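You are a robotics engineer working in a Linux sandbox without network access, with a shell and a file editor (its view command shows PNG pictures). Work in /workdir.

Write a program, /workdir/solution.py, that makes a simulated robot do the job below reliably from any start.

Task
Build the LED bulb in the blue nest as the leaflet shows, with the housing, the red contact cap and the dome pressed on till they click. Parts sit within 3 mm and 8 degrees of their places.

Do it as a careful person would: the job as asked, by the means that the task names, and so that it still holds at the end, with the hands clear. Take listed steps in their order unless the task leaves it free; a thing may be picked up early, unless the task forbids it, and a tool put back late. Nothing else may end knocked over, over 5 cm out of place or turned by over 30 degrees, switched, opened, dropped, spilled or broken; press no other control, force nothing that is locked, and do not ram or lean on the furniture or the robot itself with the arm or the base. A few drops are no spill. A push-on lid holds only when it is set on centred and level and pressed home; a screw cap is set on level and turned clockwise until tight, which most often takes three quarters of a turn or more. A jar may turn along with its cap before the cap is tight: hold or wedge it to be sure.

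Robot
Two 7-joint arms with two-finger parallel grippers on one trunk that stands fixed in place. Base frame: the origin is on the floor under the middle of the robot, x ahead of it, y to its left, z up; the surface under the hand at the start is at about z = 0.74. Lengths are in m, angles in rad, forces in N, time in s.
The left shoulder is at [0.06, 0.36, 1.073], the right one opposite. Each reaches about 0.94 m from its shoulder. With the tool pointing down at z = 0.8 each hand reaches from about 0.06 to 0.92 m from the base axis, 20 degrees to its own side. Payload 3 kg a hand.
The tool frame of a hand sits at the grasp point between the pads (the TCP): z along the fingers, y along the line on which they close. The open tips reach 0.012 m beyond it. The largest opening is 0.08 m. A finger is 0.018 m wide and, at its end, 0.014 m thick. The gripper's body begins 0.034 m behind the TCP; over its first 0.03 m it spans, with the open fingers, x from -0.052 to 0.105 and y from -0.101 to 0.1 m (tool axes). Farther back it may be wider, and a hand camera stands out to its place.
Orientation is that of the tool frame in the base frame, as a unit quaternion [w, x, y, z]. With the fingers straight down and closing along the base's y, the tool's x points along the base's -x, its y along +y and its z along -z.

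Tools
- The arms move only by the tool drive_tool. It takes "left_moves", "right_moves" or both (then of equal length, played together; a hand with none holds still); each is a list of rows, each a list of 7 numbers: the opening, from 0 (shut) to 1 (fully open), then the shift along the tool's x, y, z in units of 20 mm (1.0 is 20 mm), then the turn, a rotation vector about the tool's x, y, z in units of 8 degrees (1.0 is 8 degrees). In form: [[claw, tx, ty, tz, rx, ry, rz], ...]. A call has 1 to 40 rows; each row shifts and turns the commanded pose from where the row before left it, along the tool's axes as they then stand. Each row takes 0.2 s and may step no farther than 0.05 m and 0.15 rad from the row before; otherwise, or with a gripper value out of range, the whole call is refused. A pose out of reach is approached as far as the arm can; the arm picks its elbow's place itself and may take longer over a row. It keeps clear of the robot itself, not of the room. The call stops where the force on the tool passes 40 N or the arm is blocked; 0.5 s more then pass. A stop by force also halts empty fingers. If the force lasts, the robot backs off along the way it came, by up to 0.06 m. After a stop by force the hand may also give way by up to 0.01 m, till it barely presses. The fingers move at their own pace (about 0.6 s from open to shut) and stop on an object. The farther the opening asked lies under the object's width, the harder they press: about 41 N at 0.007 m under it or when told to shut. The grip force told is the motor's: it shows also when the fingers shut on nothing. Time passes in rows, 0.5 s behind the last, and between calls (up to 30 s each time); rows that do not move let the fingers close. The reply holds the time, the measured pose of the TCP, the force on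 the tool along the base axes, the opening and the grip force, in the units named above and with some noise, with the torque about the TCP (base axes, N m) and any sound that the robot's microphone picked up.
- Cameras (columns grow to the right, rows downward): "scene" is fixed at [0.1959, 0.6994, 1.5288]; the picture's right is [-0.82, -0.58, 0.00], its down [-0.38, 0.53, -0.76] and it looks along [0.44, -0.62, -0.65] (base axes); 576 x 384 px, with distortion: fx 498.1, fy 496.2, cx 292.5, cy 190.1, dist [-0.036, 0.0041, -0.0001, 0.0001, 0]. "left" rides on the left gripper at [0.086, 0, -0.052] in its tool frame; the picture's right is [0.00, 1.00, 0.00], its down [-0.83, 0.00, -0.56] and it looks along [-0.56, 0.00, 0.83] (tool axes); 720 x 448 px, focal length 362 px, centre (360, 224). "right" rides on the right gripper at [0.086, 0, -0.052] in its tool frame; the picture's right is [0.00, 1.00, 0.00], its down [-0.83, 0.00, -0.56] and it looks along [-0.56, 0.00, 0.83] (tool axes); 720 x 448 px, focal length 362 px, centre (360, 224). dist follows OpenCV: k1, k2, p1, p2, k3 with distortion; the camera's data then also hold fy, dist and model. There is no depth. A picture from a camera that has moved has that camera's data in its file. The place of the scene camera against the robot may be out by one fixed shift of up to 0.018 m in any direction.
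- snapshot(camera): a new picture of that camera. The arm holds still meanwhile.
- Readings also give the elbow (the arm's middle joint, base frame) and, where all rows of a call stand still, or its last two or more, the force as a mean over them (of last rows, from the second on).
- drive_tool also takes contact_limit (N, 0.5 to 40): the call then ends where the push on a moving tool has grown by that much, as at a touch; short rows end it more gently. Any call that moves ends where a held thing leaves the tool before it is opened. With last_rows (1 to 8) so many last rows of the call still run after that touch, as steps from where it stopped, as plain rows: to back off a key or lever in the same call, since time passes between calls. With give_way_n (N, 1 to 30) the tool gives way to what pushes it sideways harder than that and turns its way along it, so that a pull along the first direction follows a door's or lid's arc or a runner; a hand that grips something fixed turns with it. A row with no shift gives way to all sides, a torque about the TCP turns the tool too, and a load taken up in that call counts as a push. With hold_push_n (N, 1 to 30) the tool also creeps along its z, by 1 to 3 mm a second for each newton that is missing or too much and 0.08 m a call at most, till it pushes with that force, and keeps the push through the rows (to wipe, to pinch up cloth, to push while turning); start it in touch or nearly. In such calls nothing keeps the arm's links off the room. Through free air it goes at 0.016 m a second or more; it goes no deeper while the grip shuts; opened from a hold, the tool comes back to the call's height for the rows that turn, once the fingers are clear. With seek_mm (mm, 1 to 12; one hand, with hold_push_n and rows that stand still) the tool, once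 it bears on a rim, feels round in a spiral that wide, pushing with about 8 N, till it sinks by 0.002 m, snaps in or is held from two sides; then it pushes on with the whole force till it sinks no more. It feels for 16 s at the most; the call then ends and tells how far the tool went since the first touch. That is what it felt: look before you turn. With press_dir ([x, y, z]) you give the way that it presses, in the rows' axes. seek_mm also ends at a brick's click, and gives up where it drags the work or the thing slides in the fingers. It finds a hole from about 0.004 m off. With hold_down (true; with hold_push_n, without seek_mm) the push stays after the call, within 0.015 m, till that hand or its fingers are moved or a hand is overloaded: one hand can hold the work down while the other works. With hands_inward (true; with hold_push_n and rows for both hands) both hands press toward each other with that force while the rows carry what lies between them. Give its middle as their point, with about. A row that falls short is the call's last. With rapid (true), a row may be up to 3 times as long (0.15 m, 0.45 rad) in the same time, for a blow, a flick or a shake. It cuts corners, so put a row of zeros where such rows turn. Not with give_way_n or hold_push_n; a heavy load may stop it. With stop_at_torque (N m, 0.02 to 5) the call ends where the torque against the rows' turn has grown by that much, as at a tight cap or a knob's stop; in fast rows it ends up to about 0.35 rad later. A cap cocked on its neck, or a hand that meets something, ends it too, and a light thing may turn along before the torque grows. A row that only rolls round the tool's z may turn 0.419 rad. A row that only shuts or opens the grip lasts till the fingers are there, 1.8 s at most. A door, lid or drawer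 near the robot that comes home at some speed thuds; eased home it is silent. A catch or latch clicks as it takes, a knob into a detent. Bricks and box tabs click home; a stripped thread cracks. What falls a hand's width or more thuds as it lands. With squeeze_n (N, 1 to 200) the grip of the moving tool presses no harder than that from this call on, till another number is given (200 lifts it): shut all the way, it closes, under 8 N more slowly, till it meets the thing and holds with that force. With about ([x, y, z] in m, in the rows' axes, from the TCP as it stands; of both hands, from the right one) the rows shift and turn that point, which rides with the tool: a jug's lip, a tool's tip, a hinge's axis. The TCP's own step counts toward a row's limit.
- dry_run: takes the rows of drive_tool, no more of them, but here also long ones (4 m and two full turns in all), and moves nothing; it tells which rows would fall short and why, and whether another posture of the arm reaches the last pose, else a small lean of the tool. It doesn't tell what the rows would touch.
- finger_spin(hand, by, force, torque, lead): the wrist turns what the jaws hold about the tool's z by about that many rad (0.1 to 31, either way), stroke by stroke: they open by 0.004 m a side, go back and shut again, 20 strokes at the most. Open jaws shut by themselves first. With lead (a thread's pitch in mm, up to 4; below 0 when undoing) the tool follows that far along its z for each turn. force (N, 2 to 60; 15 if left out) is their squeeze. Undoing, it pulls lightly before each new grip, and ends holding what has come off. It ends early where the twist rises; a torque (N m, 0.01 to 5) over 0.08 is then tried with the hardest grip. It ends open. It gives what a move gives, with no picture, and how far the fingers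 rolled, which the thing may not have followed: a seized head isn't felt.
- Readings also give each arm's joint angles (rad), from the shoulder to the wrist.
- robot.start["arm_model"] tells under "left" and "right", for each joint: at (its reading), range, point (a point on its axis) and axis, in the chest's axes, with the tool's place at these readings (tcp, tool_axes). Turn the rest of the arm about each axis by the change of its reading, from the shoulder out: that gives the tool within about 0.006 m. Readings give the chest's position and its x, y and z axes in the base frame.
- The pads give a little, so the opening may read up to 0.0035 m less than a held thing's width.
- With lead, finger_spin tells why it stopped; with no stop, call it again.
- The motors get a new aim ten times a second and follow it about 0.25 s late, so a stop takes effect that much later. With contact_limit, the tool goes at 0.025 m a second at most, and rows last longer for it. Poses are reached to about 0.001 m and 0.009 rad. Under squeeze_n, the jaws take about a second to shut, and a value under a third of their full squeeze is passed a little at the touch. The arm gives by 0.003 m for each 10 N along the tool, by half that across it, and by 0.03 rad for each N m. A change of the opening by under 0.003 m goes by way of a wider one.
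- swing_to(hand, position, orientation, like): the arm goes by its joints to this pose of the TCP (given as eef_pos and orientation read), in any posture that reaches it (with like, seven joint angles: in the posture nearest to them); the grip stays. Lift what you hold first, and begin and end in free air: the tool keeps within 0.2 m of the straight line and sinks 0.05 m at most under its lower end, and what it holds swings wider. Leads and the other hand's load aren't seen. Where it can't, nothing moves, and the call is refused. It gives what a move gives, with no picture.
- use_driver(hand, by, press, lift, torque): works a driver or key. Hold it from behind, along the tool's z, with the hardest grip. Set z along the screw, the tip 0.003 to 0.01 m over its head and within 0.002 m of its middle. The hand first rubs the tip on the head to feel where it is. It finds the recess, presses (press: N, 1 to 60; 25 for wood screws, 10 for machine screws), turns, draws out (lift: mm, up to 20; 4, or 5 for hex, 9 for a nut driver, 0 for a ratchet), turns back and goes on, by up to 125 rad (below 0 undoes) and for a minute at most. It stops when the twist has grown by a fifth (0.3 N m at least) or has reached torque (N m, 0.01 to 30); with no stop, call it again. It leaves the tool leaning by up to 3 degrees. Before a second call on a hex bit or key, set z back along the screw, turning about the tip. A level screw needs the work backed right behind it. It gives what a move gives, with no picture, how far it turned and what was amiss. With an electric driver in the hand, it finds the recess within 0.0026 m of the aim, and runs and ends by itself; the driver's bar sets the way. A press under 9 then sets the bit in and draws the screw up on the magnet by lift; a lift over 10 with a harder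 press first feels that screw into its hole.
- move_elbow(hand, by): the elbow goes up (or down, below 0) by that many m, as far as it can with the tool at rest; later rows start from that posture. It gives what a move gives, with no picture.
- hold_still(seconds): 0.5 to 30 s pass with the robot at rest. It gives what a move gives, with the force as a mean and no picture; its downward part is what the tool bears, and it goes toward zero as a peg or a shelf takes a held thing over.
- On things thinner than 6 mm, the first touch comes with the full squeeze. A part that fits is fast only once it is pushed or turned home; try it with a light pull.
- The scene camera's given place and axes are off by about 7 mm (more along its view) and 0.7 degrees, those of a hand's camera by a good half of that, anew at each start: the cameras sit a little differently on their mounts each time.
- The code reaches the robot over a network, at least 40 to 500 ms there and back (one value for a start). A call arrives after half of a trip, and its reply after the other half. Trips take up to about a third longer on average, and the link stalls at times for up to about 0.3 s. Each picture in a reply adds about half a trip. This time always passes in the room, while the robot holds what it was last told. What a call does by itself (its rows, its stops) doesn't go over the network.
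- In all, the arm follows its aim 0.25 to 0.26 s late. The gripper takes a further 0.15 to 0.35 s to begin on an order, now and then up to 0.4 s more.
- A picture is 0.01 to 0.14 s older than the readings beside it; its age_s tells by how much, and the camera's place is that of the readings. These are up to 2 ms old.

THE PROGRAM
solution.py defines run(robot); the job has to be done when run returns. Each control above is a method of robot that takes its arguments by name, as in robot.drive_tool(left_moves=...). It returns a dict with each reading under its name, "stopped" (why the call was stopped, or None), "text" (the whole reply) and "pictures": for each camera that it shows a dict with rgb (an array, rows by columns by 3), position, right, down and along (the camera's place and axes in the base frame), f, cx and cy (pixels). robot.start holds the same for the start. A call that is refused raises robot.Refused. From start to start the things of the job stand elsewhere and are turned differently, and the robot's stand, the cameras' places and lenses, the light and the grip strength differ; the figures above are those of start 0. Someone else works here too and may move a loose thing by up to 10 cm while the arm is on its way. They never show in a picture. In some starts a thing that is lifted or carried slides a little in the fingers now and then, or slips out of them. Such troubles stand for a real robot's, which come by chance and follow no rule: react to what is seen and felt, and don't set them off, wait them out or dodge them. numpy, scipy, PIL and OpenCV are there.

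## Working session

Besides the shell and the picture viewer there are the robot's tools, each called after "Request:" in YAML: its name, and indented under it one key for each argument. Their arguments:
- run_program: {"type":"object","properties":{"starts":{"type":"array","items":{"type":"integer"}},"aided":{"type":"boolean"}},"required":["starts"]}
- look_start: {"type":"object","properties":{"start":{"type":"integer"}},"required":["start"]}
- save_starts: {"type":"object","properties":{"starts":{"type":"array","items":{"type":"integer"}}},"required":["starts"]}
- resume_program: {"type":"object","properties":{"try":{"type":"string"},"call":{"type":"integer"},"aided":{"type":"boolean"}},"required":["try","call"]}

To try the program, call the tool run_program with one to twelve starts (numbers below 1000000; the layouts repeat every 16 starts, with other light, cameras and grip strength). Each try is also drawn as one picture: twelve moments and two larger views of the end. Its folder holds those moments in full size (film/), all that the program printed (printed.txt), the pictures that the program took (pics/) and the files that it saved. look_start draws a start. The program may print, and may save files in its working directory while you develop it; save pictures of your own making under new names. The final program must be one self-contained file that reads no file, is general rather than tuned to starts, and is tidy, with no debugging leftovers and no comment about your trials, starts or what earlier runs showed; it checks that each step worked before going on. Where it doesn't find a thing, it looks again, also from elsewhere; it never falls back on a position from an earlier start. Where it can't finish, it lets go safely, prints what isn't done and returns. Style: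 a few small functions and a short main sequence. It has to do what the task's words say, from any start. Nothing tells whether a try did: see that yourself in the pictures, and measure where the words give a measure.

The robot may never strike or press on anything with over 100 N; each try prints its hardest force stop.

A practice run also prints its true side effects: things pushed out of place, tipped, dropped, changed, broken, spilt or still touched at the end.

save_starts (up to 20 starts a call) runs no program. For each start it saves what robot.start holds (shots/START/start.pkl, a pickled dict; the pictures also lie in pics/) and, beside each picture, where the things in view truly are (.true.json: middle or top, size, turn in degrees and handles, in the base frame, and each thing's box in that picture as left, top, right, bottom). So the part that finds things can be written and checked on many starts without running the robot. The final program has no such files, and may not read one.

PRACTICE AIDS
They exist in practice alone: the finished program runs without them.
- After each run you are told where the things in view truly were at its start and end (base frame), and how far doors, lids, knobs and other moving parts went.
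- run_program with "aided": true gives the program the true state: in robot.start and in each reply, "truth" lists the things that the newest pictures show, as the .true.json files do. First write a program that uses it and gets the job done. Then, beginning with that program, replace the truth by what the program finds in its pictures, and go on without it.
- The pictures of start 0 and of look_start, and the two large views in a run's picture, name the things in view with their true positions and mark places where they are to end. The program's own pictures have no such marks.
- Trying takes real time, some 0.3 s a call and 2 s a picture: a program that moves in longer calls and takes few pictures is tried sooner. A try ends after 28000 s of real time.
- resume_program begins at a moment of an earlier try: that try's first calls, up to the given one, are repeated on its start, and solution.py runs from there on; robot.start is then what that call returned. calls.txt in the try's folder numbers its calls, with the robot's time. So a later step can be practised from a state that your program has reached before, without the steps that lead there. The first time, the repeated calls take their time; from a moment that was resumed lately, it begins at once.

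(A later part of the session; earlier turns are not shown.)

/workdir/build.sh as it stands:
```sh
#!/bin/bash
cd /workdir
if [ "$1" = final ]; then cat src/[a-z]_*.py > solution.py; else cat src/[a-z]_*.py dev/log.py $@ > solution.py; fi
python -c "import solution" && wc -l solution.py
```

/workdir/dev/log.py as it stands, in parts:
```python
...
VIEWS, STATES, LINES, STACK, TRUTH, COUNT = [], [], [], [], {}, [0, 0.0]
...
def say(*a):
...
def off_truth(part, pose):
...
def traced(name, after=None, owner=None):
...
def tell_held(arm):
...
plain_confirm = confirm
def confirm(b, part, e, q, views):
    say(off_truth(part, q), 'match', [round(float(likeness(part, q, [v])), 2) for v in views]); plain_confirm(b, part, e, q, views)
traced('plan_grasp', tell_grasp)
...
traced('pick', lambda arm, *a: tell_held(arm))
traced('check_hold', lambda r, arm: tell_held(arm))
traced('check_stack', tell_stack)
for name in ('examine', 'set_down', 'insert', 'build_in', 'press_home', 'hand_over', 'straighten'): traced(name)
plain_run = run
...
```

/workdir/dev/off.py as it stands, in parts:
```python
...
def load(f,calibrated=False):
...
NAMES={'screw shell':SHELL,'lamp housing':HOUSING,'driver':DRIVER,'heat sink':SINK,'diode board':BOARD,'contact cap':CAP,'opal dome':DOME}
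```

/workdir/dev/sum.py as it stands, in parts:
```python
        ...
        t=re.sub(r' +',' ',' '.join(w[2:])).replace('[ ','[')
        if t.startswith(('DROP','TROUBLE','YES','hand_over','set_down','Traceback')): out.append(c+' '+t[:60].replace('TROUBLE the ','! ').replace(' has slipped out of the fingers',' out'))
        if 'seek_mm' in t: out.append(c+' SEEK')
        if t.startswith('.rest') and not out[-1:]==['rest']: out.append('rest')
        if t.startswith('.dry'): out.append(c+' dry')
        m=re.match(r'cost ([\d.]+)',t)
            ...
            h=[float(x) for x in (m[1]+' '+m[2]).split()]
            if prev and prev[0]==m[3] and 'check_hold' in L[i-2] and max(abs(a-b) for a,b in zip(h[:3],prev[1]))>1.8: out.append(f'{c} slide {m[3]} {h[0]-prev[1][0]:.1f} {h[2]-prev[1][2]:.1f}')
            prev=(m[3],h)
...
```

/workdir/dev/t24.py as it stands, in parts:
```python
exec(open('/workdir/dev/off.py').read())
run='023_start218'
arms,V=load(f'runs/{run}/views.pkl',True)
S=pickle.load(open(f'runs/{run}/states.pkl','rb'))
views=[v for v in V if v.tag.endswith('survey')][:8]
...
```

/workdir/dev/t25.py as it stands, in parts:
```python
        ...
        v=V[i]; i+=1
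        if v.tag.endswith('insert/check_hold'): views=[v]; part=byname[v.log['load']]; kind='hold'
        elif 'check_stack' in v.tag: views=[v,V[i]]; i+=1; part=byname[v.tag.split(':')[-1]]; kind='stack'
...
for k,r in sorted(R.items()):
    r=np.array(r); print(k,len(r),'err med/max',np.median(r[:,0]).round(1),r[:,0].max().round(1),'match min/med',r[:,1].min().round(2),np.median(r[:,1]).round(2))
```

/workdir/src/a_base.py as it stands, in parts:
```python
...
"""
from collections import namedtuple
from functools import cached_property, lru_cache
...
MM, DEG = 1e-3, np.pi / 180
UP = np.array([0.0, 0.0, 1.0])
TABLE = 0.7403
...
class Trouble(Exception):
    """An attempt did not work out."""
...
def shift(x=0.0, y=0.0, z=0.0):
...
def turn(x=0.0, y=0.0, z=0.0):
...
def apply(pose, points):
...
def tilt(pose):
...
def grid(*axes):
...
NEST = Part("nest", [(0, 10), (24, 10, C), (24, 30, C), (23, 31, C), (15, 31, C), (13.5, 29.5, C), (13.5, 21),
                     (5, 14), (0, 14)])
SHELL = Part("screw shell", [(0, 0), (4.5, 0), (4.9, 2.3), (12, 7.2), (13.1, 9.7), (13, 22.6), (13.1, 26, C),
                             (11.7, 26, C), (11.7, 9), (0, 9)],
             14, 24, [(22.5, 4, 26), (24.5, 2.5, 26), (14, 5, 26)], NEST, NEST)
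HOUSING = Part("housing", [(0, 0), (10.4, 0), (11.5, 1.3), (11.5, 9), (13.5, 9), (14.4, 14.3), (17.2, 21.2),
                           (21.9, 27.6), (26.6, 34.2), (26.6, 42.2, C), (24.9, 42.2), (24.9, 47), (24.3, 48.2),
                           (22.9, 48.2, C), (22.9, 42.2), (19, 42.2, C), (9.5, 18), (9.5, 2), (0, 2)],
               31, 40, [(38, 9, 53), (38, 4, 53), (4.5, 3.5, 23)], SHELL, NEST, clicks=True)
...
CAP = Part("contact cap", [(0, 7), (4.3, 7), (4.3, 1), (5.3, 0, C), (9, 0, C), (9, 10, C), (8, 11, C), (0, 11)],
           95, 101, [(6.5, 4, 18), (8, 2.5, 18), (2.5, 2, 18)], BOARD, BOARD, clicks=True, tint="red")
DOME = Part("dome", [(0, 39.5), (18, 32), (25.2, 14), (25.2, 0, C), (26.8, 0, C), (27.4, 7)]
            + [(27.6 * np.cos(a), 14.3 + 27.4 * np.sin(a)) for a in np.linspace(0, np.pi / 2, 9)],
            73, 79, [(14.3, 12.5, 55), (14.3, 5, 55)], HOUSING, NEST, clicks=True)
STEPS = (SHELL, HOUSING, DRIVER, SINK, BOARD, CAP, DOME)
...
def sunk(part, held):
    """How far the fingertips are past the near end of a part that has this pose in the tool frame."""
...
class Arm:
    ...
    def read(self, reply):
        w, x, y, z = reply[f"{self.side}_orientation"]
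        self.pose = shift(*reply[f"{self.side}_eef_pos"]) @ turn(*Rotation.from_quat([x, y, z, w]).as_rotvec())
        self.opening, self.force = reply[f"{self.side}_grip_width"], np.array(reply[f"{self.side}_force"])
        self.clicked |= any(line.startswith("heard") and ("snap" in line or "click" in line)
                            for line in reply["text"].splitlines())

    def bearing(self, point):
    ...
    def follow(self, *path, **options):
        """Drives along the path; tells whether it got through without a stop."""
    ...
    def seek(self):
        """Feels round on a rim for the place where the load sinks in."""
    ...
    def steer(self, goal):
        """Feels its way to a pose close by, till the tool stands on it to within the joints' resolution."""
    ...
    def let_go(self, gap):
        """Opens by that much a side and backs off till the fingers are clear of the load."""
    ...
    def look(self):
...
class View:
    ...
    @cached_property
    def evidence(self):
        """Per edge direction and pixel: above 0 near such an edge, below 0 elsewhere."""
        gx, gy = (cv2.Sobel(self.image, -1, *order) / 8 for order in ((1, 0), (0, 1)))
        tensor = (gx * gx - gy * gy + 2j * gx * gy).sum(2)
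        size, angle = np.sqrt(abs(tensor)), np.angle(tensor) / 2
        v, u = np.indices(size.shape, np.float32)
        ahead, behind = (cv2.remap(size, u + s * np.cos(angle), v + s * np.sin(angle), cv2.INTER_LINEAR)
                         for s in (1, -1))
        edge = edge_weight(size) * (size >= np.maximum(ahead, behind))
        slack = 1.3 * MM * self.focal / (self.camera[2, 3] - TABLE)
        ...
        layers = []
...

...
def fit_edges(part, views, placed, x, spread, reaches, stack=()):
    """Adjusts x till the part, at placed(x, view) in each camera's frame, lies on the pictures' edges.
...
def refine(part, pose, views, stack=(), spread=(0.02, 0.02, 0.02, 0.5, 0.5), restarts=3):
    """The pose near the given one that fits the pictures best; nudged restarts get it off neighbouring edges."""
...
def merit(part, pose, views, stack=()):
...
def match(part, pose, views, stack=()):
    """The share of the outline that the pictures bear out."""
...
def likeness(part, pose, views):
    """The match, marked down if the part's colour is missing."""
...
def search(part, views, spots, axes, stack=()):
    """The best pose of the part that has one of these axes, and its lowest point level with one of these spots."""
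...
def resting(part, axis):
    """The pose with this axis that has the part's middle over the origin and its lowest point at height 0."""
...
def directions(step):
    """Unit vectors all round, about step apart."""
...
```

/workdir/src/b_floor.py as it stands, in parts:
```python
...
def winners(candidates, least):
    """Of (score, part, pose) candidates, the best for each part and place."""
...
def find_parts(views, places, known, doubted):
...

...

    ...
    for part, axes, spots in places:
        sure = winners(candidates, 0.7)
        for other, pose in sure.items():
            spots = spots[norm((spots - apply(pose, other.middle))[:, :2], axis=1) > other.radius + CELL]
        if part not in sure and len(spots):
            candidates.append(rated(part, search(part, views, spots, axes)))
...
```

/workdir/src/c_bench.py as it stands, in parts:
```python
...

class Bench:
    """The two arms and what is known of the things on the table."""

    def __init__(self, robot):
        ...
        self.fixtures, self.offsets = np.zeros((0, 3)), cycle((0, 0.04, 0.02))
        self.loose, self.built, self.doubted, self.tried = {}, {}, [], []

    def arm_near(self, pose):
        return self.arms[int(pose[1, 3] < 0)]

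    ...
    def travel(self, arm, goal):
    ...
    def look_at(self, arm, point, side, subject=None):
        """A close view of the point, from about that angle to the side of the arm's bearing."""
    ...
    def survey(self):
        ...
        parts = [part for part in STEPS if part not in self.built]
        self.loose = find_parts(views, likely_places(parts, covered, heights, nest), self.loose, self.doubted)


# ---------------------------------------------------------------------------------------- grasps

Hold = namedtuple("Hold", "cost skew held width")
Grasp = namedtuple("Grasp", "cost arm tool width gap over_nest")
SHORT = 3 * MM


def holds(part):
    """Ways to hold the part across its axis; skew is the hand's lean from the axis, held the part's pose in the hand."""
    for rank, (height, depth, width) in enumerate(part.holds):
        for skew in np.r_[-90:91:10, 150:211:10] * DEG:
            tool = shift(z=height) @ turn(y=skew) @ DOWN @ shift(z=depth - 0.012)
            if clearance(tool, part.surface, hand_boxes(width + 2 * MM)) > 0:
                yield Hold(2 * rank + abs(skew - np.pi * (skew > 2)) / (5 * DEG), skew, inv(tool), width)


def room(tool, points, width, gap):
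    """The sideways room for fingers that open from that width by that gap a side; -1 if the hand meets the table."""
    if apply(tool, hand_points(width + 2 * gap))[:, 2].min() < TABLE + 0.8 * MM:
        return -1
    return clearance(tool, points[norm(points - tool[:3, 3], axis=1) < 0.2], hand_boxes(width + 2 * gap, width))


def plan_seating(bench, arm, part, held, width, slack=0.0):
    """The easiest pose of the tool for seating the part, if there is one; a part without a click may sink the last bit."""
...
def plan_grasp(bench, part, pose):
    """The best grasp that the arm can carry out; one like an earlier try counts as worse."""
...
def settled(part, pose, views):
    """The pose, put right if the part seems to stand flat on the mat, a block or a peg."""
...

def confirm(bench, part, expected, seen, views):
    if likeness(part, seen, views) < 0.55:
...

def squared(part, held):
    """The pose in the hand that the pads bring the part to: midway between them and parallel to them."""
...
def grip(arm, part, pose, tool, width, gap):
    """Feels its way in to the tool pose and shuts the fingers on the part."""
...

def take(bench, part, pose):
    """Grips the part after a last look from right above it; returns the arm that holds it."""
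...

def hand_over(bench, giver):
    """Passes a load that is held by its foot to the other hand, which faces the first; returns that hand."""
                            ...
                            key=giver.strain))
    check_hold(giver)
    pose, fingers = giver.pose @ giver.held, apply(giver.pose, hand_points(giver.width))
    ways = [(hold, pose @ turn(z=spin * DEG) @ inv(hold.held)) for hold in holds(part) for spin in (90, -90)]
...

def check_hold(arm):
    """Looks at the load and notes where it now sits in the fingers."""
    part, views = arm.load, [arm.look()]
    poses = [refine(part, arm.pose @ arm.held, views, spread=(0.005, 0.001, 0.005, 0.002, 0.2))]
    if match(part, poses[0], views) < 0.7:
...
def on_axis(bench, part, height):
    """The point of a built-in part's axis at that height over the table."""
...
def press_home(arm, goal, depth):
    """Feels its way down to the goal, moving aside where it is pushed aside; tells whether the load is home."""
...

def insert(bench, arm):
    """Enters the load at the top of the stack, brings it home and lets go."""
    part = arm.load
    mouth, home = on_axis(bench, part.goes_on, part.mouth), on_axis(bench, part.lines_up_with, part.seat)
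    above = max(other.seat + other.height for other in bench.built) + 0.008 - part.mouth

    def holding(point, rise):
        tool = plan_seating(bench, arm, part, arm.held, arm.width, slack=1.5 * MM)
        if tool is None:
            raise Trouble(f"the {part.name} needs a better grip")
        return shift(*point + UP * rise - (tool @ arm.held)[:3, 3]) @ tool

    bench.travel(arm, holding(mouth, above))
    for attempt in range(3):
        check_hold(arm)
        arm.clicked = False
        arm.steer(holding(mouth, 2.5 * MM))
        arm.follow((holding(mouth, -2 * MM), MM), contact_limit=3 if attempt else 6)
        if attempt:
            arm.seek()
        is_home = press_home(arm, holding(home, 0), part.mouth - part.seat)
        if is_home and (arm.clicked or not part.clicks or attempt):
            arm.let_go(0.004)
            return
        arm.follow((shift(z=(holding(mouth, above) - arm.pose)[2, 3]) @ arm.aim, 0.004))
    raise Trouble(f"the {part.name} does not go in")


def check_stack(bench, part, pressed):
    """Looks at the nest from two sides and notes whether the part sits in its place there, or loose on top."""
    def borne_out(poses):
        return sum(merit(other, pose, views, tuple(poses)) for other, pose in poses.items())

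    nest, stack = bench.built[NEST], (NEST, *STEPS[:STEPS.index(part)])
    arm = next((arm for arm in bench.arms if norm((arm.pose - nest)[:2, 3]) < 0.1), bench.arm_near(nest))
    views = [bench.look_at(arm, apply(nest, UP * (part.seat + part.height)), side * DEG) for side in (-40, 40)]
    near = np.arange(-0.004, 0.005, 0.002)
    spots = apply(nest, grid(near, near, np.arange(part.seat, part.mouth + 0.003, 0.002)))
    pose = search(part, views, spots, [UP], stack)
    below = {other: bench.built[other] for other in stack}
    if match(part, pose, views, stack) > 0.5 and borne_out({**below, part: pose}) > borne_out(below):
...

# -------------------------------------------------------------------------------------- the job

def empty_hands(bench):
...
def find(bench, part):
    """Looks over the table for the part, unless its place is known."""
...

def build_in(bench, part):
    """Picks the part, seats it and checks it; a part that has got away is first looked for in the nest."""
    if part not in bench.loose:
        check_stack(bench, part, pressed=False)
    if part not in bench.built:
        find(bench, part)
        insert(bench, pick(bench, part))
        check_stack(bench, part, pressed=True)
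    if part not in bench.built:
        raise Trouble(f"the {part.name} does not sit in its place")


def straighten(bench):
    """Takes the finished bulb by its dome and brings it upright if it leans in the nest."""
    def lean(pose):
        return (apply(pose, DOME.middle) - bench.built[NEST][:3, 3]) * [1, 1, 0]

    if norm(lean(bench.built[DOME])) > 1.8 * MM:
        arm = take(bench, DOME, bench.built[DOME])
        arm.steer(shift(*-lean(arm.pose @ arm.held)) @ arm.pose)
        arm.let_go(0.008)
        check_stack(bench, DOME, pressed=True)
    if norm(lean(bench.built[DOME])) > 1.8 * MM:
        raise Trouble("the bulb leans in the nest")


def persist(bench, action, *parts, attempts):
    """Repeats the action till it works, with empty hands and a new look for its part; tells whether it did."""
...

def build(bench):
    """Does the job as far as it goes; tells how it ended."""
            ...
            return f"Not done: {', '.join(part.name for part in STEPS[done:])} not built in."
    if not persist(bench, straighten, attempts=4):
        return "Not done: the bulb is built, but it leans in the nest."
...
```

```bash
cd /workdir && cat runs/0[12]*/log.txt | grep -o "heard:.*" | sort | uniq -c; cat > dev/ed.py <<'EOF'
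def sub(f,*pairs):
    s=open(f).read()
    for a,b in pairs:
        assert s.count(a)==1,(f,a,s.count(a))
        s=s.replace(a,b)
    open(f,'w').write(s)
def block(f,start,end,new):
    s=open(f).read(); assert s.count(start)==1,(start,s.count(start)); i=s.index(start); j=s.index(end,i+1)
    open(f,'w').write(s[:i]+new+s[j:])
EOF
python - <<'EOF'
exec(open('dev/ed.py').read())
sub('src/a_base.py',
('''        self.clicked |= any(line.startswith("heard") and ("snap" in line or "click" in line)
                            for line in reply["text"].splitlines())
''','''        for sound in re.findall("snap|click|pop", " ".join(re.findall("(?m)^heard.*", reply["text"]))):
            self.clicked = sound != "pop"
'''),
('from collections import namedtuple','import re\nfrom collections import namedtuple'))
sub('src/b_floor.py',
('''        sure = winners(candidates, 0.7)
        for other, pose in sure.items():
''','''        for other, pose in winners(candidates, 0.8).items():
'''),
('if part not in sure and len(spots)','if part not in winners(candidates, 0.7) and len(spots)'))
C='src/c_bench.py'
sub(C,
('''class Bench:
    """The two arms and what is known of the things on the table."""
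''','''PIVOT = shift(z=0.027)


class Bench:
    """The two arms and what is known of the things on the table.

    loose and built hold the poses of the parts outside and inside the nest. The stack of built-in parts
    can lean about PIVOT; lean is its rotation vector, and disturbed tells that it needs a new look.
    """
'''),
('''        self.loose, self.built, self.doubted, self.tried = {}, {}, [], []
''','''        self.loose, self.built, self.doubted, self.tried = {}, {}, [], []
        self.lean, self.disturbed = np.zeros(2), False
'''),
('''self.loose, self.doubted)

''','''self.loose, self.doubted)

    def stack_frame(self, lean):
        return self.built[NEST] @ PIVOT @ turn(*lean) @ inv(PIVOT)

    def note_lean(self, views, least=0.0):
        """Measures the stack's lean by its dome or housing; notes it if it has changed by that much."""
        def pose(lean):
            return self.stack_frame(lean) @ shift(z=part.seat)

        def fit(lean):
            return fit_edges(part, views, lambda lean, view: inv(view.camera) @ pose(lean), lean, (0.3, 0.3),
                             np.array([1.5, 1, 0.7, 0.5]) * MM, stack)

        stack, part = tuple(self.built), DOME if DOME in self.built else HOUSING
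        if part in stack:
            leans = grid(*[np.arange(-12, 13, 1.5) * DEG] * 2)
            votes = [sum(view.votes(part, pose(lean), np.zeros((1, 3)), stack)[0] for view in views) for lean in leans]
            lean = max(map(fit, (self.lean, *leans[np.argsort(votes)[-4:]])),
                       key=lambda lean: merit(part, pose(lean), views, stack))
            if norm(lean - self.lean) >= least:
                change = self.stack_frame(lean) @ inv(self.stack_frame(self.lean))
                self.built.update({other: change @ self.built[other] for other in stack[1:]})
                self.lean = lean

'''))
block(C,'def confirm(','def squared(','''def confirm(bench, part, seen, views):
    """Makes sure that the part's pose in seen fits the pictures, and better than any other part's in that place."""
    if part not in winners([(likeness(other, pose, views), other, pose) for other, pose in seen.items()], 0.55):
        bench.doubted.append((part, bench.loose[part]))
        raise Trouble(f"the {part.name} is not where it was seen")


def examine(bench, part):
    """Takes a close look at a loose part, from two sides unless it plainly stands upright, and notes its pose."""
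    pose = bench.loose[part]
    arm, middle = bench.arm_near(pose), apply(pose, part.middle)
    views = [bench.look_at(arm, middle, 40 * DEG * arm.sign, part)]
    seen = {part: refine(part, pose, views)}
    if tilt(seen[part]) > 6 * DEG or match(part, seen[part], views) < 0.77:
        views.append(bench.look_at(arm, middle, -40 * DEG * arm.sign, part))
        near, level = np.arange(-0.012, 0.013, 0.002), max(TABLE, apply(pose, part.surface)[:, 2].min() - MM)
        spots, axes = grid(near, near, [0]) + [*middle[:2], level], directions(18 * DEG)
        seen[part] = max(refine(part, pose, views), search(part, views, spots, np.vstack([axes, part.lying])),
                         key=lambda pose: merit(part, pose, views))
        if 0.55 < match(part, seen[part], views) < 0.75:
            seen.update({other: search(other, views, spots, axes) for other in set(STEPS) - {part, *bench.built}})
    confirm(bench, part, seen, views)
    bench.loose[part] = settled(part, seen[part], views)


''')
block(C,'def take(','def hand_over(','''def approach(bench, part, pose):
    """Plans a grasp and brings the open hand to where it begins; returns the grasp."""
    grasp = plan_grasp(bench, part, pose)
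    grasp.arm.claw = (grasp.width + 2 * grasp.gap) / 0.08
    bench.travel(grasp.arm, grasp.tool @ shift(z=-max(0.03, sunk(part, inv(grasp.tool) @ pose) + 0.012)))
    return grasp


def pick(bench, part):
    """Takes a loose part after a last look, by way of the other hand if it is upside down; returns the arm with it."""
    examine(bench, part)
    pose = bench.loose[part]
    _, arm, tool, width, gap, _ = approach(bench, part, pose)
    views = [arm.look()]
    seen = refine(part, pose, views, spread=(0.02, 0.02, 0.02, 0.003, 0.003))
    confirm(bench, part, {part: seen}, views)
    correction = shift(*apply(seen - pose, part.middle)[:2])
    grip(arm, part, correction @ pose, correction @ tool, width, gap)
    del bench.loose[part]
    return hand_over(bench, arm) if arm.held[2, 2] > 0.7 else arm


''')
sub(C,('''    check_hold(giver)
''','''    check_hold(giver, [giver.look()])
'''),
('''def check_hold(arm):
    """Looks at the load and notes where it now sits in the fingers."""
    part, views = arm.load, [arm.look()]
''','''def check_hold(arm, views):
    """Notes where the views show the load to sit in the fingers."""
    part = arm.load
'''))
block(C,'def insert(','# -------------------------------------------------------------------------------------- the job','''def insert(bench, arm):
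    """Enters the load at the top of the stack, brings it home and lets go.

    A second try follows a new look at the hold and the stack's lean, a third feels round for the opening.
    """
    def holding(other, height, rise=0.0):
        tool = plan_seating(bench, arm, part, arm.held, arm.width, slack=1.5 * MM)
        if tool is None:
            raise Trouble(f"the {part.name} needs a better grip")
        return shift(*on_axis(bench, other, height) + UP * rise - (tool @ arm.held)[:3, 3]) @ tool

    part, mouth = arm.load, (arm.load.goes_on, arm.load.mouth)
    above = max(other.seat + other.height for other in bench.built) + 0.008 - part.mouth
    bench.travel(arm, holding(*mouth, above))
    for attempt in range(3):
        views = [arm.look()]
        check_hold(arm, views)
        if attempt:
            bench.note_lean(views, least=2 * DEG)
        if norm(bench.lean) > 4.5 * DEG:
            raise Trouble("the bulb leans in the nest")
        bench.disturbed, arm.clicked = True, False
        arm.steer(holding(*mouth, 2.5 * MM))
        arm.follow((holding(*mouth, -2 * MM), MM), contact_limit=3 if attempt == 2 else 6)
        if attempt == 2:
            arm.seek()
        is_home = press_home(arm, holding(part.lines_up_with, part.seat), part.mouth - part.seat)
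        if is_home and (arm.clicked or not part.clicks or attempt):
            arm.let_go(0.004)
            return
        arm.follow((shift(z=(holding(*mouth, above) - arm.pose)[2, 3]) @ arm.aim, 0.004))
    raise Trouble(f"the {part.name} does not go in")


def look_at_stack(bench, part):
    """Views of the part's place in the nest from two sides; notes the stack's lean."""
    nest = bench.built[NEST]
    arm = next((arm for arm in bench.arms if norm((arm.pose - nest)[:2, 3]) < 0.1), bench.arm_near(nest))
    views = [bench.look_at(arm, apply(nest, UP * (part.seat + part.height)), side * DEG) for side in (-40, 40)]
    bench.note_lean(views)
    bench.disturbed = False
    return views


def find_on_stack(bench, part, views):
    """The part's pose in or just over its place in the stack; None if the views are better explained without it."""
    def borne_out(poses):
        return sum(merit(other, pose, views, tuple(poses)) for other, pose in poses.items())

    stack, frame, near = tuple(bench.built), bench.stack_frame(bench.lean), np.arange(-0.004, 0.005, 0.002)
    middles = apply(frame, grid(near, near, np.arange(part.seat, part.mouth + 0.003, 0.002)) + part.middle)
    pose = search(part, views, middles - apply(resting(part, frame[:3, 2]), part.middle), [frame[:3, 2]], stack)
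    if match(part, pose, views, stack) > 0.5 and borne_out({**bench.built, part: pose}) > borne_out(bench.built):
        return pose
    return None


def is_seated(part, offset, clicked, pressed):
    """Whether a part with this pose relative to its place sits there; without its click, only if pressed fully home."""
    *aside, high = apply(offset, part.middle) - part.middle
    aligned = norm(aside) < 3 * MM and tilt(offset) < 7 * DEG
    if part.clicks and not clicked:
        return pressed and aligned and high < 1.2 * MM
    return high < 2.7 * MM and (aligned or part.clicks)


def check_stack(bench, part, pressed):
    """Looks at the nest and notes whether the part sits in its place there, lies loose on top or is missing."""
    views, base = look_at_stack(bench, part), part.goes_on
    pose, place = find_on_stack(bench, part, views), bench.stack_frame(bench.lean) @ shift(z=part.seat)
    if pose is None:
        if base not in (NEST, HOUSING):
            bench.built[base] = refine(base, bench.built[base], views, tuple(bench.built),
                                       spread=(0.002, 0.002, 0.0005, 0.05, 0.05))
    elif is_seated(part, inv(place) @ pose, any(arm.clicked for arm in bench.arms), pressed):
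        bench.loose.pop(part, None)
        bench.built[part] = place if part in (HOUSING, DOME) else shift(z=(place - pose)[2, 3]) @ pose
        bench.note_lean(views)
        for arm in bench.arms:
            arm.clicked = False
    else:
        bench.loose[part] = pose


def straighten(bench, limit):
    """Takes the stack by its dome or housing and brings it upright, if it leans by more than the limit."""
    part = DOME if DOME in bench.built else HOUSING
    if norm(bench.lean) > limit:
        _, arm, tool, width, gap, _ = approach(bench, part, bench.built[part])
        try:
            grip(arm, part, bench.built[part], tool, width, gap)
            arm.steer(bench.built[NEST] @ inv(bench.stack_frame(bench.lean)) @ tool)
            arm.let_go(0.002)
        finally:
            look_at_stack(bench, part)
    if norm(bench.lean) > limit:
        raise Trouble("the bulb leans in the nest")


''')
block(C,'def build_in(','def build(','''def build_in(bench, part):
    """Picks the part, seats it and checks it; after a setback the nest is looked at first."""
    if bench.disturbed or part not in bench.loose:
        check_stack(bench, part, pressed=False)
    if part not in bench.built:
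        persist(bench, straighten, 2.5 * DEG, attempts=2)
        find(bench, part)
        insert(bench, pick(bench, part))
        check_stack(bench, part, pressed=True)
    if part not in bench.built:
        raise Trouble(f"the {part.name} does not sit in its place")


def persist(bench, action, *arguments, attempts):
    """Repeats the action till it works, with empty hands and a new look for its part; tells whether it did."""
    for _ in range(attempts):
        try:
            empty_hands(bench)
            action(bench, *arguments)
            return True
        except (Trouble, bench.robot.Refused) as trouble:
            print(f"Setback: {trouble}.")
            bench.loose = {part: pose for part, pose in bench.loose.items() if part not in arguments}
    return False


''')
sub(C,('persist(bench, straighten, attempts=4)','persist(bench, straighten, 1.5 * DEG, attempts=4)'))
sub('dev/log.py',
('''def confirm(b, part, e, q, views):
    say(off_truth(part, q), 'match', [round(float(likeness(part, q, [v])), 2) for v in views]); plain_confirm(b, part, e, q, views)''',
'''def confirm(b, part, seen, views):
    q = seen[part]
    say(off_truth(part, q), 'match', [round(float(likeness(part, q, [v])), 2) for v in views], *[f'RIVAL {p.name} {likeness(p, r, views):.2f}' for p, r in seen.items() if p is not part]); plain_confirm(b, part, seen, views)
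plain_seated = is_seated
def is_seated(part, offset, clicked, pressed):
    r = plain_seated(part, offset, clicked, pressed)
    say('seated', part.name, bool(r), (apply(offset, part.middle) - part.middle) * 1e3, f'tilt {tilt(offset) / DEG:.1f} clicked {clicked}'); return r
plain_lean = Bench.note_lean
def note_lean(b, views, least=0):
    plain_lean(b, views, least)
    if HOUSING in b.built: say('lean', np.array([b.lean[1], -b.lean[0]]) / DEG, 'tt', TRUTH['lamp housing']['tilt'])
Bench.note_lean = note_lean'''),
("lambda r, arm: tell_held(arm))","lambda r, arm, v: tell_held(arm))"),
("'hand_over', 'straighten'): traced(name)","'hand_over'): traced(name)\ntraced('straighten', lambda r, *a: LINES[-1].endswith('straighten') and LINES.pop())"))
sub('dev/sum.py',("'set_down','Traceback')","'set_down','Traceback','straighten')"),
("        if t.startswith('.rest') and not out[-1:]==['rest']: out.append('rest')\n","""        if t.startswith('seated') and 'False [' in t or 'RIVAL' in t or 'heard: pop' in t: out.append(c+' '+t[-110:])
        m=re.match(r'lean \\[(.*?)\\] tt (\\d+)',t)
        if m:
            a=sum(float(x)**2 for x in m[1].split())**.5
            if (a>2 or abs(a-int(m[2]))>1.6) and not (out and out[-1].startswith(c+' lean')): out.append(f'{c} lean {a:.1f}/{m[2]}')
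"""),("'check_hold' in L[i-2]","'check_hold' in L[i-1]"))
EOF
./build.sh dev/e6.py
cat > dev/t26.py <<'EOF'
exec(open('/workdir/dev/off.py').read())
import collections
R=collections.defaultdict(list); Z=collections.defaultdict(list); byname={p.name:p for p in STEPS}
for run in sys.argv[1:]:
    arms,V=load(f'runs/{run}/views.pkl',True)
    S=pickle.load(open(f'runs/{run}/states.pkl','rb')); nest=S[-1]['built']['nest']; i=0
    while i<len(V):
        v=V[i]; i+=1
        if v.tag.endswith('insert/check_hold'): views=[v]; part=byname[v.log['load']]; kind='hold'
        elif 'check_stack' in v.tag: views=[v,V[i]]; i+=1; part=byname[v.tag.split(':')[-1]]; kind='stack'
        else: continue
        k=STEPS.index(part); b=Bench.__new__(Bench); b.lean=np.zeros(2)
        b.built={NEST:nest,**{p:nest@shift(z=p.seat) for p in STEPS[:k]}}
        def rec(kind):
            if HOUSING not in b.built: return
            T={t['name']:t for w in views for t in w.truth}
            top=max((t for n,t in T.items() if n in NAMES and NAMES[n] in b.built and NAMES[n] is not SHELL and NAMES[n] is not CAP),key=lambda t:t['centre'][2])
            true=(np.array(top['centre'])-nest[:3,3])[:2]/(top['centre'][2]-TABLE-.027)/DEG; est=np.array([b.lean[1],-b.lean[0]])/DEG
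            R[kind,part.name].append(norm(est-true))
            if norm(est-true)>1.8: print(run,v.log['call'],kind,part.name,'est',est.round(1),'true',true.round(1),flush=True)
        b.note_lean(views); rec(kind)
        if kind=='stack':
            q=find_on_stack(b,part,views); place=b.stack_frame(b.lean)@shift(z=part.seat)
            if q is None: print(run,v.log['call'],part.name,'not there')
            else:
                o=inv(place)@q; e=(apply(o,part.middle)-part.middle)*1e3; Z[part.name].append((norm(e[:2]),e[2],tilt(o)/DEG))
                if not is_seated(part,o,False,True): print(run,v.log['call'],part.name,'strict no',e,round(tilt(o)/DEG,1))
                if part in (HOUSING,DOME): b.built[part]=place; b.note_lean(views); rec('with')
        for w in views: w.__dict__.pop('evidence',None)
for k,r in sorted(R.items()): print(k,len(r),'err med/max',np.median(r).round(1),np.max(r).round(1))
for k,r in Z.items(): print(k,len(r),'xy,z,tilt med',np.median(r,0),'max',np.max(r,0))
EOF
(timeout 560 python dev/t26.py 023_start218 023_start211 023_start215 > tmp/o1.txt &  timeout 560 python dev/t26.py 023_start213 023_start209 023_start214 023_start216 023_start212 > tmp/o2.txt; wait); cat tmp/o1.txt tmp/o2.txt
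```

```text
      2 heard: pop
    165 heard: snap
      1 heard: snap the right tool went since the first touch: [0.0005, 0.0001, -0.0105]
     11 heard: thud
1397 solution.py
023_start218 162 heat sink not there
023_start218 534 contact cap not there
023_start218 650 dome strict no [0.6  0.09 1.82] 1.3
023_start218 667 stack dome est [-2.6 -7.5] true [-4.5 -7.3]
023_start218 667 dome strict no [-1.91  1.52  4.31] 7.9
023_start218 683 dome strict no [-0.02 -0.41  3.58] 1.4
023_start218 683 with dome est [ 1.3 -0.4] true [-0.9 -0.9]
023_start215 270 contact cap strict no [-0.57 -0.46  1.68] 0.5
('hold', 'contact cap') 16 err med/max 0.8 1.4
('hold', 'diode board') 6 err med/max 0.4 0.7
('hold', 'dome') 8 err med/max 0.8 1.5
('hold', 'driver') 3 err med/max 0.3 0.7
('hold', 'heat sink') 3 err med/max 0.3 0.6
('stack', 'contact cap') 3 err med/max 0.6 1.5
('stack', 'diode board') 3 err med/max 0.2 0.5
('stack', 'dome') 7 err med/max 1.0 2.0
('stack', 'driver') 3 err med/max 0.2 0.9
('stack', 'heat sink') 4 err med/max 0.5 1.4
('with', 'dome') 7 err med/max 0.4 2.2
('with', 'housing') 3 err med/max 0.2 0.2
screw shell 3 xy,z,tilt med [0.46 0.27 0.46] max [0.51 1.44 0.74]
housing 3 xy,z,tilt med [ 0.07 -0.11  0.28] max [0.21 0.21 0.53]
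driver 3 xy,z,tilt med [0.6  0.93 1.09] max [0.66 1.17 1.17]
heat sink 3 xy,z,tilt med [0.32 0.66 0.79] max [0.39 0.67 1.1 ]
diode board 3 xy,z,tilt med [0.97 0.35 0.48] max [1.18 0.97 0.55]
dome 7 xy,z,tilt med [0.43 0.89 1.3 ] max [2.44 4.31 7.94]
contact cap 2 xy,z,tilt med [0.55 1.16 0.78] max [0.73 1.68 1.06]
023_start213 156 heat sink not there
023_start213 325 dome strict no [ 1.66  1.11 -0.26] 12.6
023_start209 225 contact cap strict no [ 0.2  -0.05  1.26] 2.0
('hold', 'contact cap') 5 err med/max 0.6 1.1
('hold', 'diode board') 6 err med/max 0.3 0.9
('hold', 'dome') 6 err med/max 0.5 1.3
('hold', 'driver') 5 err med/max 0.6 0.9
('hold', 'heat sink') 5 err med/max 1.0 1.6
('stack', 'contact cap') 5 err med/max 0.5 0.9
('stack', 'diode board') 5 err med/max 0.3 0.9
('stack', 'dome') 6 err med/max 0.7 1.1
('stack', 'driver') 5 err med/max 0.5 0.8
('stack', 'heat sink') 6 err med/max 0.3 0.9
('with', 'dome') 6 err med/max 0.3 0.6
('with', 'housing') 5 err med/max 0.5 0.7
screw shell 5 xy,z,tilt med [0.31 0.02 0.67] max [0.39 0.63 0.8 ]
housing 5 xy,z,tilt med [ 0.37 -0.06  0.58] max [0.56 0.17 0.63]
driver 5 xy,z,tilt med [0.45 0.23 0.99] max [0.67 0.48 1.14]
heat sink 5 xy,z,tilt med [0.27 0.09 0.41] max [0.85 1.   0.82]
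diode board 5 xy,z,tilt med [0.58 0.3  0.61] max [0.84 0.6  1.47]
contact cap 5 xy,z,tilt med [0.37 0.78 1.14] max [0.59 1.26 2.03]
dome 6 xy,z,tilt med [0.44 0.1  1.51] max [ 1.99  0.7  12.56]
```

```bash
cd /workdir && python - <<'EOF'
exec(open('dev/ed.py').read())
C='src/c_bench.py'
sub(C,('''    if part.clicks and not clicked:
        return pressed and aligned and high < 1.2 * MM
    return high < 2.7 * MM and (aligned or part.clicks)
''','''    if part.clicks:
        return clicked or pressed and aligned and high < 1.2 * MM
    return aligned and high < 2.7 * MM
'''),
('''    if norm(bench.lean) > limit:
        _, arm, tool, width, gap, _ = approach(bench, part, bench.built[part])
        try:
            grip(arm, part, bench.built[part], tool, width, gap)
            arm.steer(bench.built[NEST] @ inv(bench.stack_frame(bench.lean)) @ tool)
            arm.let_go(0.002)
        finally:
            look_at_stack(bench, part)
''','''    if bench.disturbed:
        look_at_stack(bench, part)
    if norm(bench.lean) > limit:
        _, arm, tool, width, gap, _ = approach(bench, part, bench.built[part])
        bench.disturbed = True
        grip(arm, part, bench.built[part], tool, width, gap)
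        arm.steer(bench.built[NEST] @ inv(bench.stack_frame(bench.lean)) @ tool)
        arm.let_go(0.002)
        look_at_stack(bench, part)
'''))
EOF
cat > dev/e7.py <<'EOF'
# after some parts, the stack is pushed over by its housing or dome and let go
plain_check_stack, PUSHED = check_stack, set()
def check_stack(bench, part, pressed):
    plain_check_stack(bench, part, pressed)
    rng = np.random.default_rng(int(bench.robot.start['pictures']['left']['rgb'].astype(np.int64).sum()) + COUNT[0])
    if part in bench.built and HOUSING in bench.built and part not in PUSHED and (part is DOME or rng.random() < .35):
        PUSHED.add(part); top = DOME if part is DOME else HOUSING; a = rng.random() * 6.283
        _, arm, tool, width, gap, _ = approach(bench, top, bench.built[top])
        grip(arm, top, bench.built[top], tool, width, gap); lean = np.array([np.cos(a), np.sin(a)]) * rng.uniform(4, 9) * DEG
        arm.steer(bench.stack_frame(lean) @ inv(bench.stack_frame(bench.lean)) @ tool); arm.let_go(.006)
        say('DROP pushed', part.name, round(norm(lean) / DEG)); bench.disturbed = True
EOF
./build.sh dev/e6.py dev/e7.py
```

```text
1409 solution.py
```

Request:
run_program:
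  starts: [211,214,215,218,219,220,221,222]
  aided: true

```text
start 211: the program ran to its end; ended at 919 s after 425 calls; force stops 0; side effects: none; picture: runs/024_start211/film.png
truly, at the start (base frame, m): screw shell middle [0.694, 0.032, 0.753], turned -114.0 degrees; driver middle [0.749, 0.056, 0.774], turned 104.0 degrees; heat sink middle [0.619, -0.014, 0.754], turned 61.0 degrees; diode board middle [0.61, -0.214, 0.759], turned -81.0 degrees; lamp housing middle [0.763, -0.068, 0.764], turned -37.0 degrees; contact cap middle [0.686, -0.231, 0.745], turned -2.0 degrees; opal dome middle [0.675, -0.371, 0.765], turned 56.0 degrees; drilled parts holder middle [0.64, 0.26, 0.749], turned -90.0 degrees; leaflet middle [0.925, 0.04, 0.873], turned -92.0 degrees; pegged parts holder middle [0.615, -0.244, 0.75], turned -81.0 degrees
truly, at the end (base frame, m): screw shell middle [0.64, 0.05, 0.767], turned -146.0 degrees; lamp housing middle [0.64, 0.05, 0.795], turned -27.0 degrees; opal dome middle [0.64, 0.05, 0.834], turned 109.0 degrees; pegged parts holder middle [0.615, -0.244, 0.75], turned -81.0 degrees; drilled parts holder middle [0.64, 0.26, 0.749], turned -90.0 degrees
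Setback: the screw shell is not where it was seen.
The bulb is built.

start 214: the program ran to its end; ended at 844 s after 447 calls; force stops 0; side effects: none; picture: runs/024_start214/film.png
truly, at the start (base frame, m): screw shell middle [0.531, 0.074, 0.753], turned -161.0 degrees; driver middle [0.734, -0.215, 0.774], turned -102.0 degrees; heat sink middle [0.751, 0.013, 0.748], turned -91.0 degrees; diode board middle [0.535, -0.258, 0.759], turned -81.0 degrees; lamp housing middle [0.531, -0.089, 0.764], turned -93.0 degrees; contact cap middle [0.734, -0.107, 0.745], turned 138.0 degrees; opal dome middle [0.715, -0.335, 0.761], turned 147.0 degrees; pegged parts holder middle [0.54, -0.287, 0.75], turned -81.0 degrees; drilled parts holder middle [0.64, 0.16, 0.749], turned -90.0 degrees
truly, at the end (base frame, m): screw shell middle [0.64, -0.05, 0.767], turned -163.0 degrees; driver middle [0.64, -0.05, 0.807], turned -84.0 degrees; heat sink middle [0.64, -0.05, 0.822], turned -108.0 degrees; lamp housing middle [0.64, -0.05, 0.795], turned -93.0 degrees; contact cap middle [0.64, -0.05, 0.841], turned 152.0 degrees; opal dome middle [0.64, -0.05, 0.834], turned 175.0 degrees; pegged parts holder middle [0.54, -0.287, 0.75], turned -81.0 degrees; drilled parts holder middle [0.64, 0.16, 0.749], turned -90.0 degrees
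The bulb is built.

start 215: the program ran to its end; ended at 927 s after 407 calls; force stops 0; side effects: none; picture: runs/024_start215/film.png
truly, at the start (base frame, m): screw shell middle [0.569, 0.186, 0.753], turned 19.0 degrees; driver middle [0.763, 0.068, 0.774], turned 112.0 degrees; heat sink middle [0.65, -0.476, 0.748], turned 177.0 degrees; diode board middle [0.618, -0.255, 0.759], turned -88.0 degrees; lamp housing middle [0.778, -0.092, 0.764], turned 22.0 degrees; contact cap middle [0.618, -0.102, 0.745], turned -107.0 degrees; opal dome middle [0.752, -0.314, 0.761], turned 135.0 degrees; pegged parts holder middle [0.619, -0.285, 0.75], turned -88.0 degrees; drilled parts holder middle [0.69, 0.16, 0.749], turned -90.0 degrees
truly, at the end (base frame, m): screw shell middle [0.69, -0.05, 0.767], turned 5.0 degrees; driver middle [0.69, -0.05, 0.807], turned 111.0 degrees; lamp housing middle [0.69, -0.05, 0.795], turned 37.0 degrees; contact cap middle [0.69, -0.05, 0.841], turned -124.0 degrees; opal dome middle [0.69, -0.05, 0.834], turned 162.0 degrees; pegged parts holder middle [0.619, -0.285, 0.75], turned -88.0 degrees
Setback: the contact cap does not go in.
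The bulb is built.

start 218: the program ran to its end; ended at 875 s after 454 calls; force stops 0; side effects: none; picture: runs/024_start218/film.png
truly, at the start (base frame, m): screw shell middle [0.77, 0.161, 0.753], turned -46.0 degrees; driver middle [0.777, 0.113, 0.774], turned 56.0 degrees; heat sink middle [0.616, -0.109, 0.755], turned -142.0 degrees; diode board middle [0.594, -0.288, 0.759], turned -76.0 degrees; lamp housing middle [0.519, 0.122, 0.764], turned -10.0 degrees; contact cap middle [0.734, -0.282, 0.745], turned 27.0 degrees; opal dome middle [0.475, -0.377, 0.761], turned 82.0 degrees; pegged parts holder middle [0.601, -0.317, 0.75], turned -76.0 degrees; drilled parts holder middle [0.577, 0.124, 0.749], turned -69.0 degrees; leaflet middle [0.943, -0.023, 0.873], turned -97.0 degrees
truly, at the end (base frame, m): screw shell middle [0.64, -0.05, 0.767], turned -31.0 degrees; driver middle [0.64, -0.05, 0.807], turned 41.0 degrees; heat sink middle [0.64, -0.05, 0.822], turned -179.0 degrees; lamp housing middle [0.64, -0.05, 0.795], turned -9.0 degrees; contact cap middle [0.64, -0.05, 0.841], turned 44.0 degrees; opal dome middle [0.64, -0.05, 0.834], turned 169.0 degrees; pegged parts holder middle [0.601, -0.317, 0.75], turned -76.0 degrees
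Setback: the contact cap does not go in.
Setback: the dome does not go in.
The bulb is built.

start 219: the program ran to its end; ended at 758 s after 364 calls; force stops 0; side effects: none; picture: runs/024_start219/film.png
truly, at the start (base frame, m): screw shell middle [0.634, 0.064, 0.753], turned 147.0 degrees; driver middle [0.521, -0.163, 0.774], turned 70.0 degrees; heat sink middle [0.534, -0.29, 0.748], turned 64.0 degrees; diode board middle [0.659, -0.208, 0.759], turned -80.0 degrees; lamp housing middle [0.713, 0.055, 0.764], turned -121.0 degrees; contact cap middle [0.704, -0.054, 0.745], turned -125.0 degrees; opal dome middle [0.645, -0.433, 0.761], turned 172.0 degrees; drilled parts holder middle [0.64, 0.21, 0.749], turned -90.0 degrees; pegged parts holder middle [0.665, -0.238, 0.75], turned -80.0 degrees; leaflet middle [0.911, 0.027, 0.873], turned -103.0 degrees
truly, at the end (base frame, m): screw shell middle [0.64, 0.0, 0.767], turned 145.0 degrees; lamp housing middle [0.64, 0.0, 0.795], turned -122.0 degrees; opal dome middle [0.64, 0.0, 0.834], turned -156.0 degrees; drilled parts holder middle [0.64, 0.21, 0.749], turned -90.0 degrees; pegged parts holder middle [0.665, -0.238, 0.75], turned -80.0 degrees
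Setback: the heat sink is not where it was seen.
The bulb is built.

start 220: the program ran to its end; ended at 730 s after 381 calls; force stops 0; side effects: none; picture: runs/024_start220/film.png
truly, at the start (base frame, m): screw shell middle [0.661, -0.116, 0.753], turned -14.0 degrees; driver middle [0.626, -0.068, 0.774], turned -53.0 degrees; heat sink middle [0.847, -0.024, 0.748], turned 66.0 degrees; diode board middle [0.802, -0.293, 0.759], turned -72.0 degrees; lamp housing middle [0.597, 0.229, 0.764], turned -158.0 degrees; contact cap middle [0.745, -0.005, 0.755], turned -62.0 degrees; opal dome middle [0.631, -0.179, 0.761], turned 92.0 degrees; drilled parts holder middle [0.74, 0.16, 0.749], turned -90.0 degrees; pegged parts holder middle [0.811, -0.321, 0.75], turned -72.0 degrees
truly, at the end (base frame, m): screw shell middle [0.74, -0.05, 0.767], turned 23.0 degrees; lamp housing middle [0.74, -0.05, 0.795], turned -178.0 degrees; contact cap middle [0.74, -0.05, 0.841], turned -102.0 degrees; opal dome middle [0.74, -0.05, 0.834], turned 102.0 degrees
The bulb is built.

start 221: the program ran to its end; ended at 650 s after 356 calls; force stops 0; side effects: none; picture: runs/024_start221/film.png
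truly, at the start (base frame, m): screw shell middle [0.723, 0.368, 0.753], turned -169.0 degrees; driver middle [0.75, 0.234, 0.774], turned 11.0 degrees; heat sink middle [0.706, 0.06, 0.748], turned 127.0 degrees; diode board middle [0.64, -0.11, 0.759], turned -90.0 degrees; lamp housing middle [0.533, 0.173, 0.764], turned 142.0 degrees; contact cap middle [0.623, -0.344, 0.745], turned 20.0 degrees; opal dome middle [0.437, -0.23, 0.761], turned -104.0 degrees; pegged parts holder middle [0.64, -0.14, 0.75], turned -90.0 degrees; drilled parts holder middle [0.64, 0.31, 0.749], turned -90.0 degrees; leaflet middle [0.917, 0.047, 0.873], turned -77.0 degrees
truly, at the end (base frame, m): screw shell middle [0.64, 0.1, 0.767], turned 166.0 degrees; lamp housing middle [0.64, 0.1, 0.795], turned 132.0 degrees; opal dome middle [0.64, 0.1, 0.834], turned -78.0 degrees; drilled parts holder middle [0.64, 0.31, 0.749], turned -90.0 degrees
The bulb is built.

start 222: the program ran to its end; ended at 827 s after 454 calls; force stops 0; side effects: none; picture: runs/024_start222/film.png
truly, at the start (base frame, m): screw shell middle [0.697, 0.209, 0.753], turned 24.0 degrees; driver middle [0.656, 0.105, 0.774], turned -43.0 degrees; heat sink middle [0.686, -0.069, 0.748], turned 6.0 degrees; diode board middle [0.506, -0.265, 0.759], turned -82.0 degrees; lamp housing middle [0.494, 0.18, 0.764], turned -121.0 degrees; contact cap middle [0.628, -0.408, 0.745], turned -105.0 degrees; opal dome middle [0.473, -0.168, 0.767], turned 34.0 degrees; drilled parts holder middle [0.59, 0.11, 0.749], turned -90.0 degrees; pegged parts holder middle [0.51, -0.295, 0.75], turned -82.0 degrees; leaflet middle [0.888, -0.05, 0.873], turned -89.0 degrees
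truly, at the end (base frame, m): screw shell middle [0.59, -0.1, 0.767], turned -15.0 degrees; heat sink middle [0.59, -0.1, 0.822], turned -25.0 degrees; diode board middle [0.59, -0.1, 0.831], turned -68.0 degrees; lamp housing middle [0.59, -0.1, 0.795], turned -130.0 degrees; contact cap middle [0.59, -0.1, 0.841], turned -76.0 degrees; opal dome middle [0.59, -0.1, 0.834], turned 2.0 degrees; pegged parts holder middle [0.51, -0.295, 0.75], turned -82.0 degrees
Setback: the dome is not where it was seen.
Setback: the dome does not go in.
The bulb is built.
```

```bash
cd /workdir; python dev/sum.py 024 | sed -E 's/ \| [0-9]+ DROP aim off [a-z ]+ \[[^]]*\]//g; s/contact cap/cap/g; s/diode board/board/g; s/heat sink/sink/g; s/screw shell/shell/g' | cut -c1-1300
```

```text
024_start211 | snaps 1 | 61 shell match [0.0] | 61 ERR screw shell -0.4 82.1 0.3 | 61 ! shell is not where it was seen | 99 shell match [0.94, 0.65] | 253 SEEK | 274 DROP pushed board 5 | 280 lean 5.4/5 | 280 straighten | 335 DROP pushed cap 9 | 341 lean 8.4/8 | 341 straighten | 390 lean 2.2/3 | 402 DROP pushed dome 9 | 402 straighten | 408 lean 7.7/8
024_start214 | snaps 3 | 117 DROP pushed housing 7 | 123 lean 6.2/6 | 123 straighten | 171 DROP pushed driver 4 | 215 DROP pushed sink 5 | 221 lean 5.7/6 | 221 straighten | 280 SEEK | 300 DROP pushed board 6 | 306 lean 6.6/7 | 306 straighten | 353 DROP pushed cap 5 | 359 lean 5.1/5 | 359 straighten | 360 cost 10.9 right yaw 117 skew 20 roll -4 gap 8 tips 34.2 | 423 DROP pushed dome 8 | 423 straighten | 429 lean 6.7/7
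024_start215 | snaps 3 | 177 DROP pushed sink 5 | 183 lean 3.9/4 | 183 straighten | 237 DROP pushed board 8 | 243 lean 7.6/7 | 243 straighten | 303 SEEK | 313 ! cap does not go in | 313 set_down | 384 DROP pushed dome 7 | 384 straighten | 390 lean 6.8/7
024_start218 | snaps 3 | 98 SEEK | 98 stopped in row 2 (left hand): it sank and bears again, or is held from | 178 slide sink 1.5 3.8 | 224 DROP pushed board 4 | 230 lean 5.1/5 | 230 straighten | 282 SEEK | 289 ! cap does not go in | 289 set_down | 316 slide cap -1.9 -1.4 | 376 SEEK | 387 ! dome does not go in | 387 set_down | 398 lean 2.1/2 | 423 lean 3.4/4 | 431 DROP pushed dome 8 | 431 straighten | 437 lean 7.9/7
024_start219 | snaps 3 | 104 SEEK | 104 stopped in row 2 (left hand): it sank and bears again, or is held from | 174 sink match [0.0] | 174 ERR heat  sink 53.1 -13. 0.8 | 174 ! sink is not where it was seen | 270 DROP pushed board 6 | 276 lean 2.1/2 | 332 lean 2.3/3 | 342 DROP pushed dome 9 | 342 straighten | 348 lean 8.0/8
024_start220 | snaps 3 | 54 YES | 60 cost 20.7 right yaw 165 skew 30 roll 0 gap 8 tips 7.9 | 66 set_down | 71 YES | 81 set_down | 209 DROP pushed sink 7 | 215 lean 6.7/7 | 215 straighten | 265 DROP pushed board 5 | 271 lean 4.3/4 | 271 straighten | 349 lean 3.2/3 | 358 DROP pushed dome 5 | 358 straighten | 364 lean 8.2/8
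024_start221 | snaps 3 | 98 SEEK | 98 stopped in row 2 (left hand): it sank and bears again, or is held from | 166 DROP pushed driver 6 | 172 lean 5.0/6 | 172 straighten | 250 DROP pushed board 6 | 256 lean 6.0/6 | 256 straighten | 286 slide cap -0.3 2.2 | 324 lean 5.6/6 | 334 DROP pushed dome 7 | 334 straighten | 340 lean 7.8/8
024_start222 | snaps 3 | 54 ERR dome  dome 34.5 -61.1 6.5 | 198 DROP pushed board 8 | 204 lean 8.1/8 | 204 straighten | 254 DROP pushed cap 5 | 260 lean 5.8/6 | 260 straighten | 261 cost 10.8 right yaw 48 skew -20 roll 5 gap 8 tips 34.2 | 280 dome match [0.25, 0.14] | 280 ERR dome  dome 36.2 -74.4 1.  | 280 ! dome is not where it was seen | 357 lean 0.4/2 | 360 SEEK | 371 ! dome does not go in | 371 set_down | 382 lean 6.6/7 | 382 straighten | 432 DROP pushed dome 8 | 432 straighten | 438 lean 7.8/8
```

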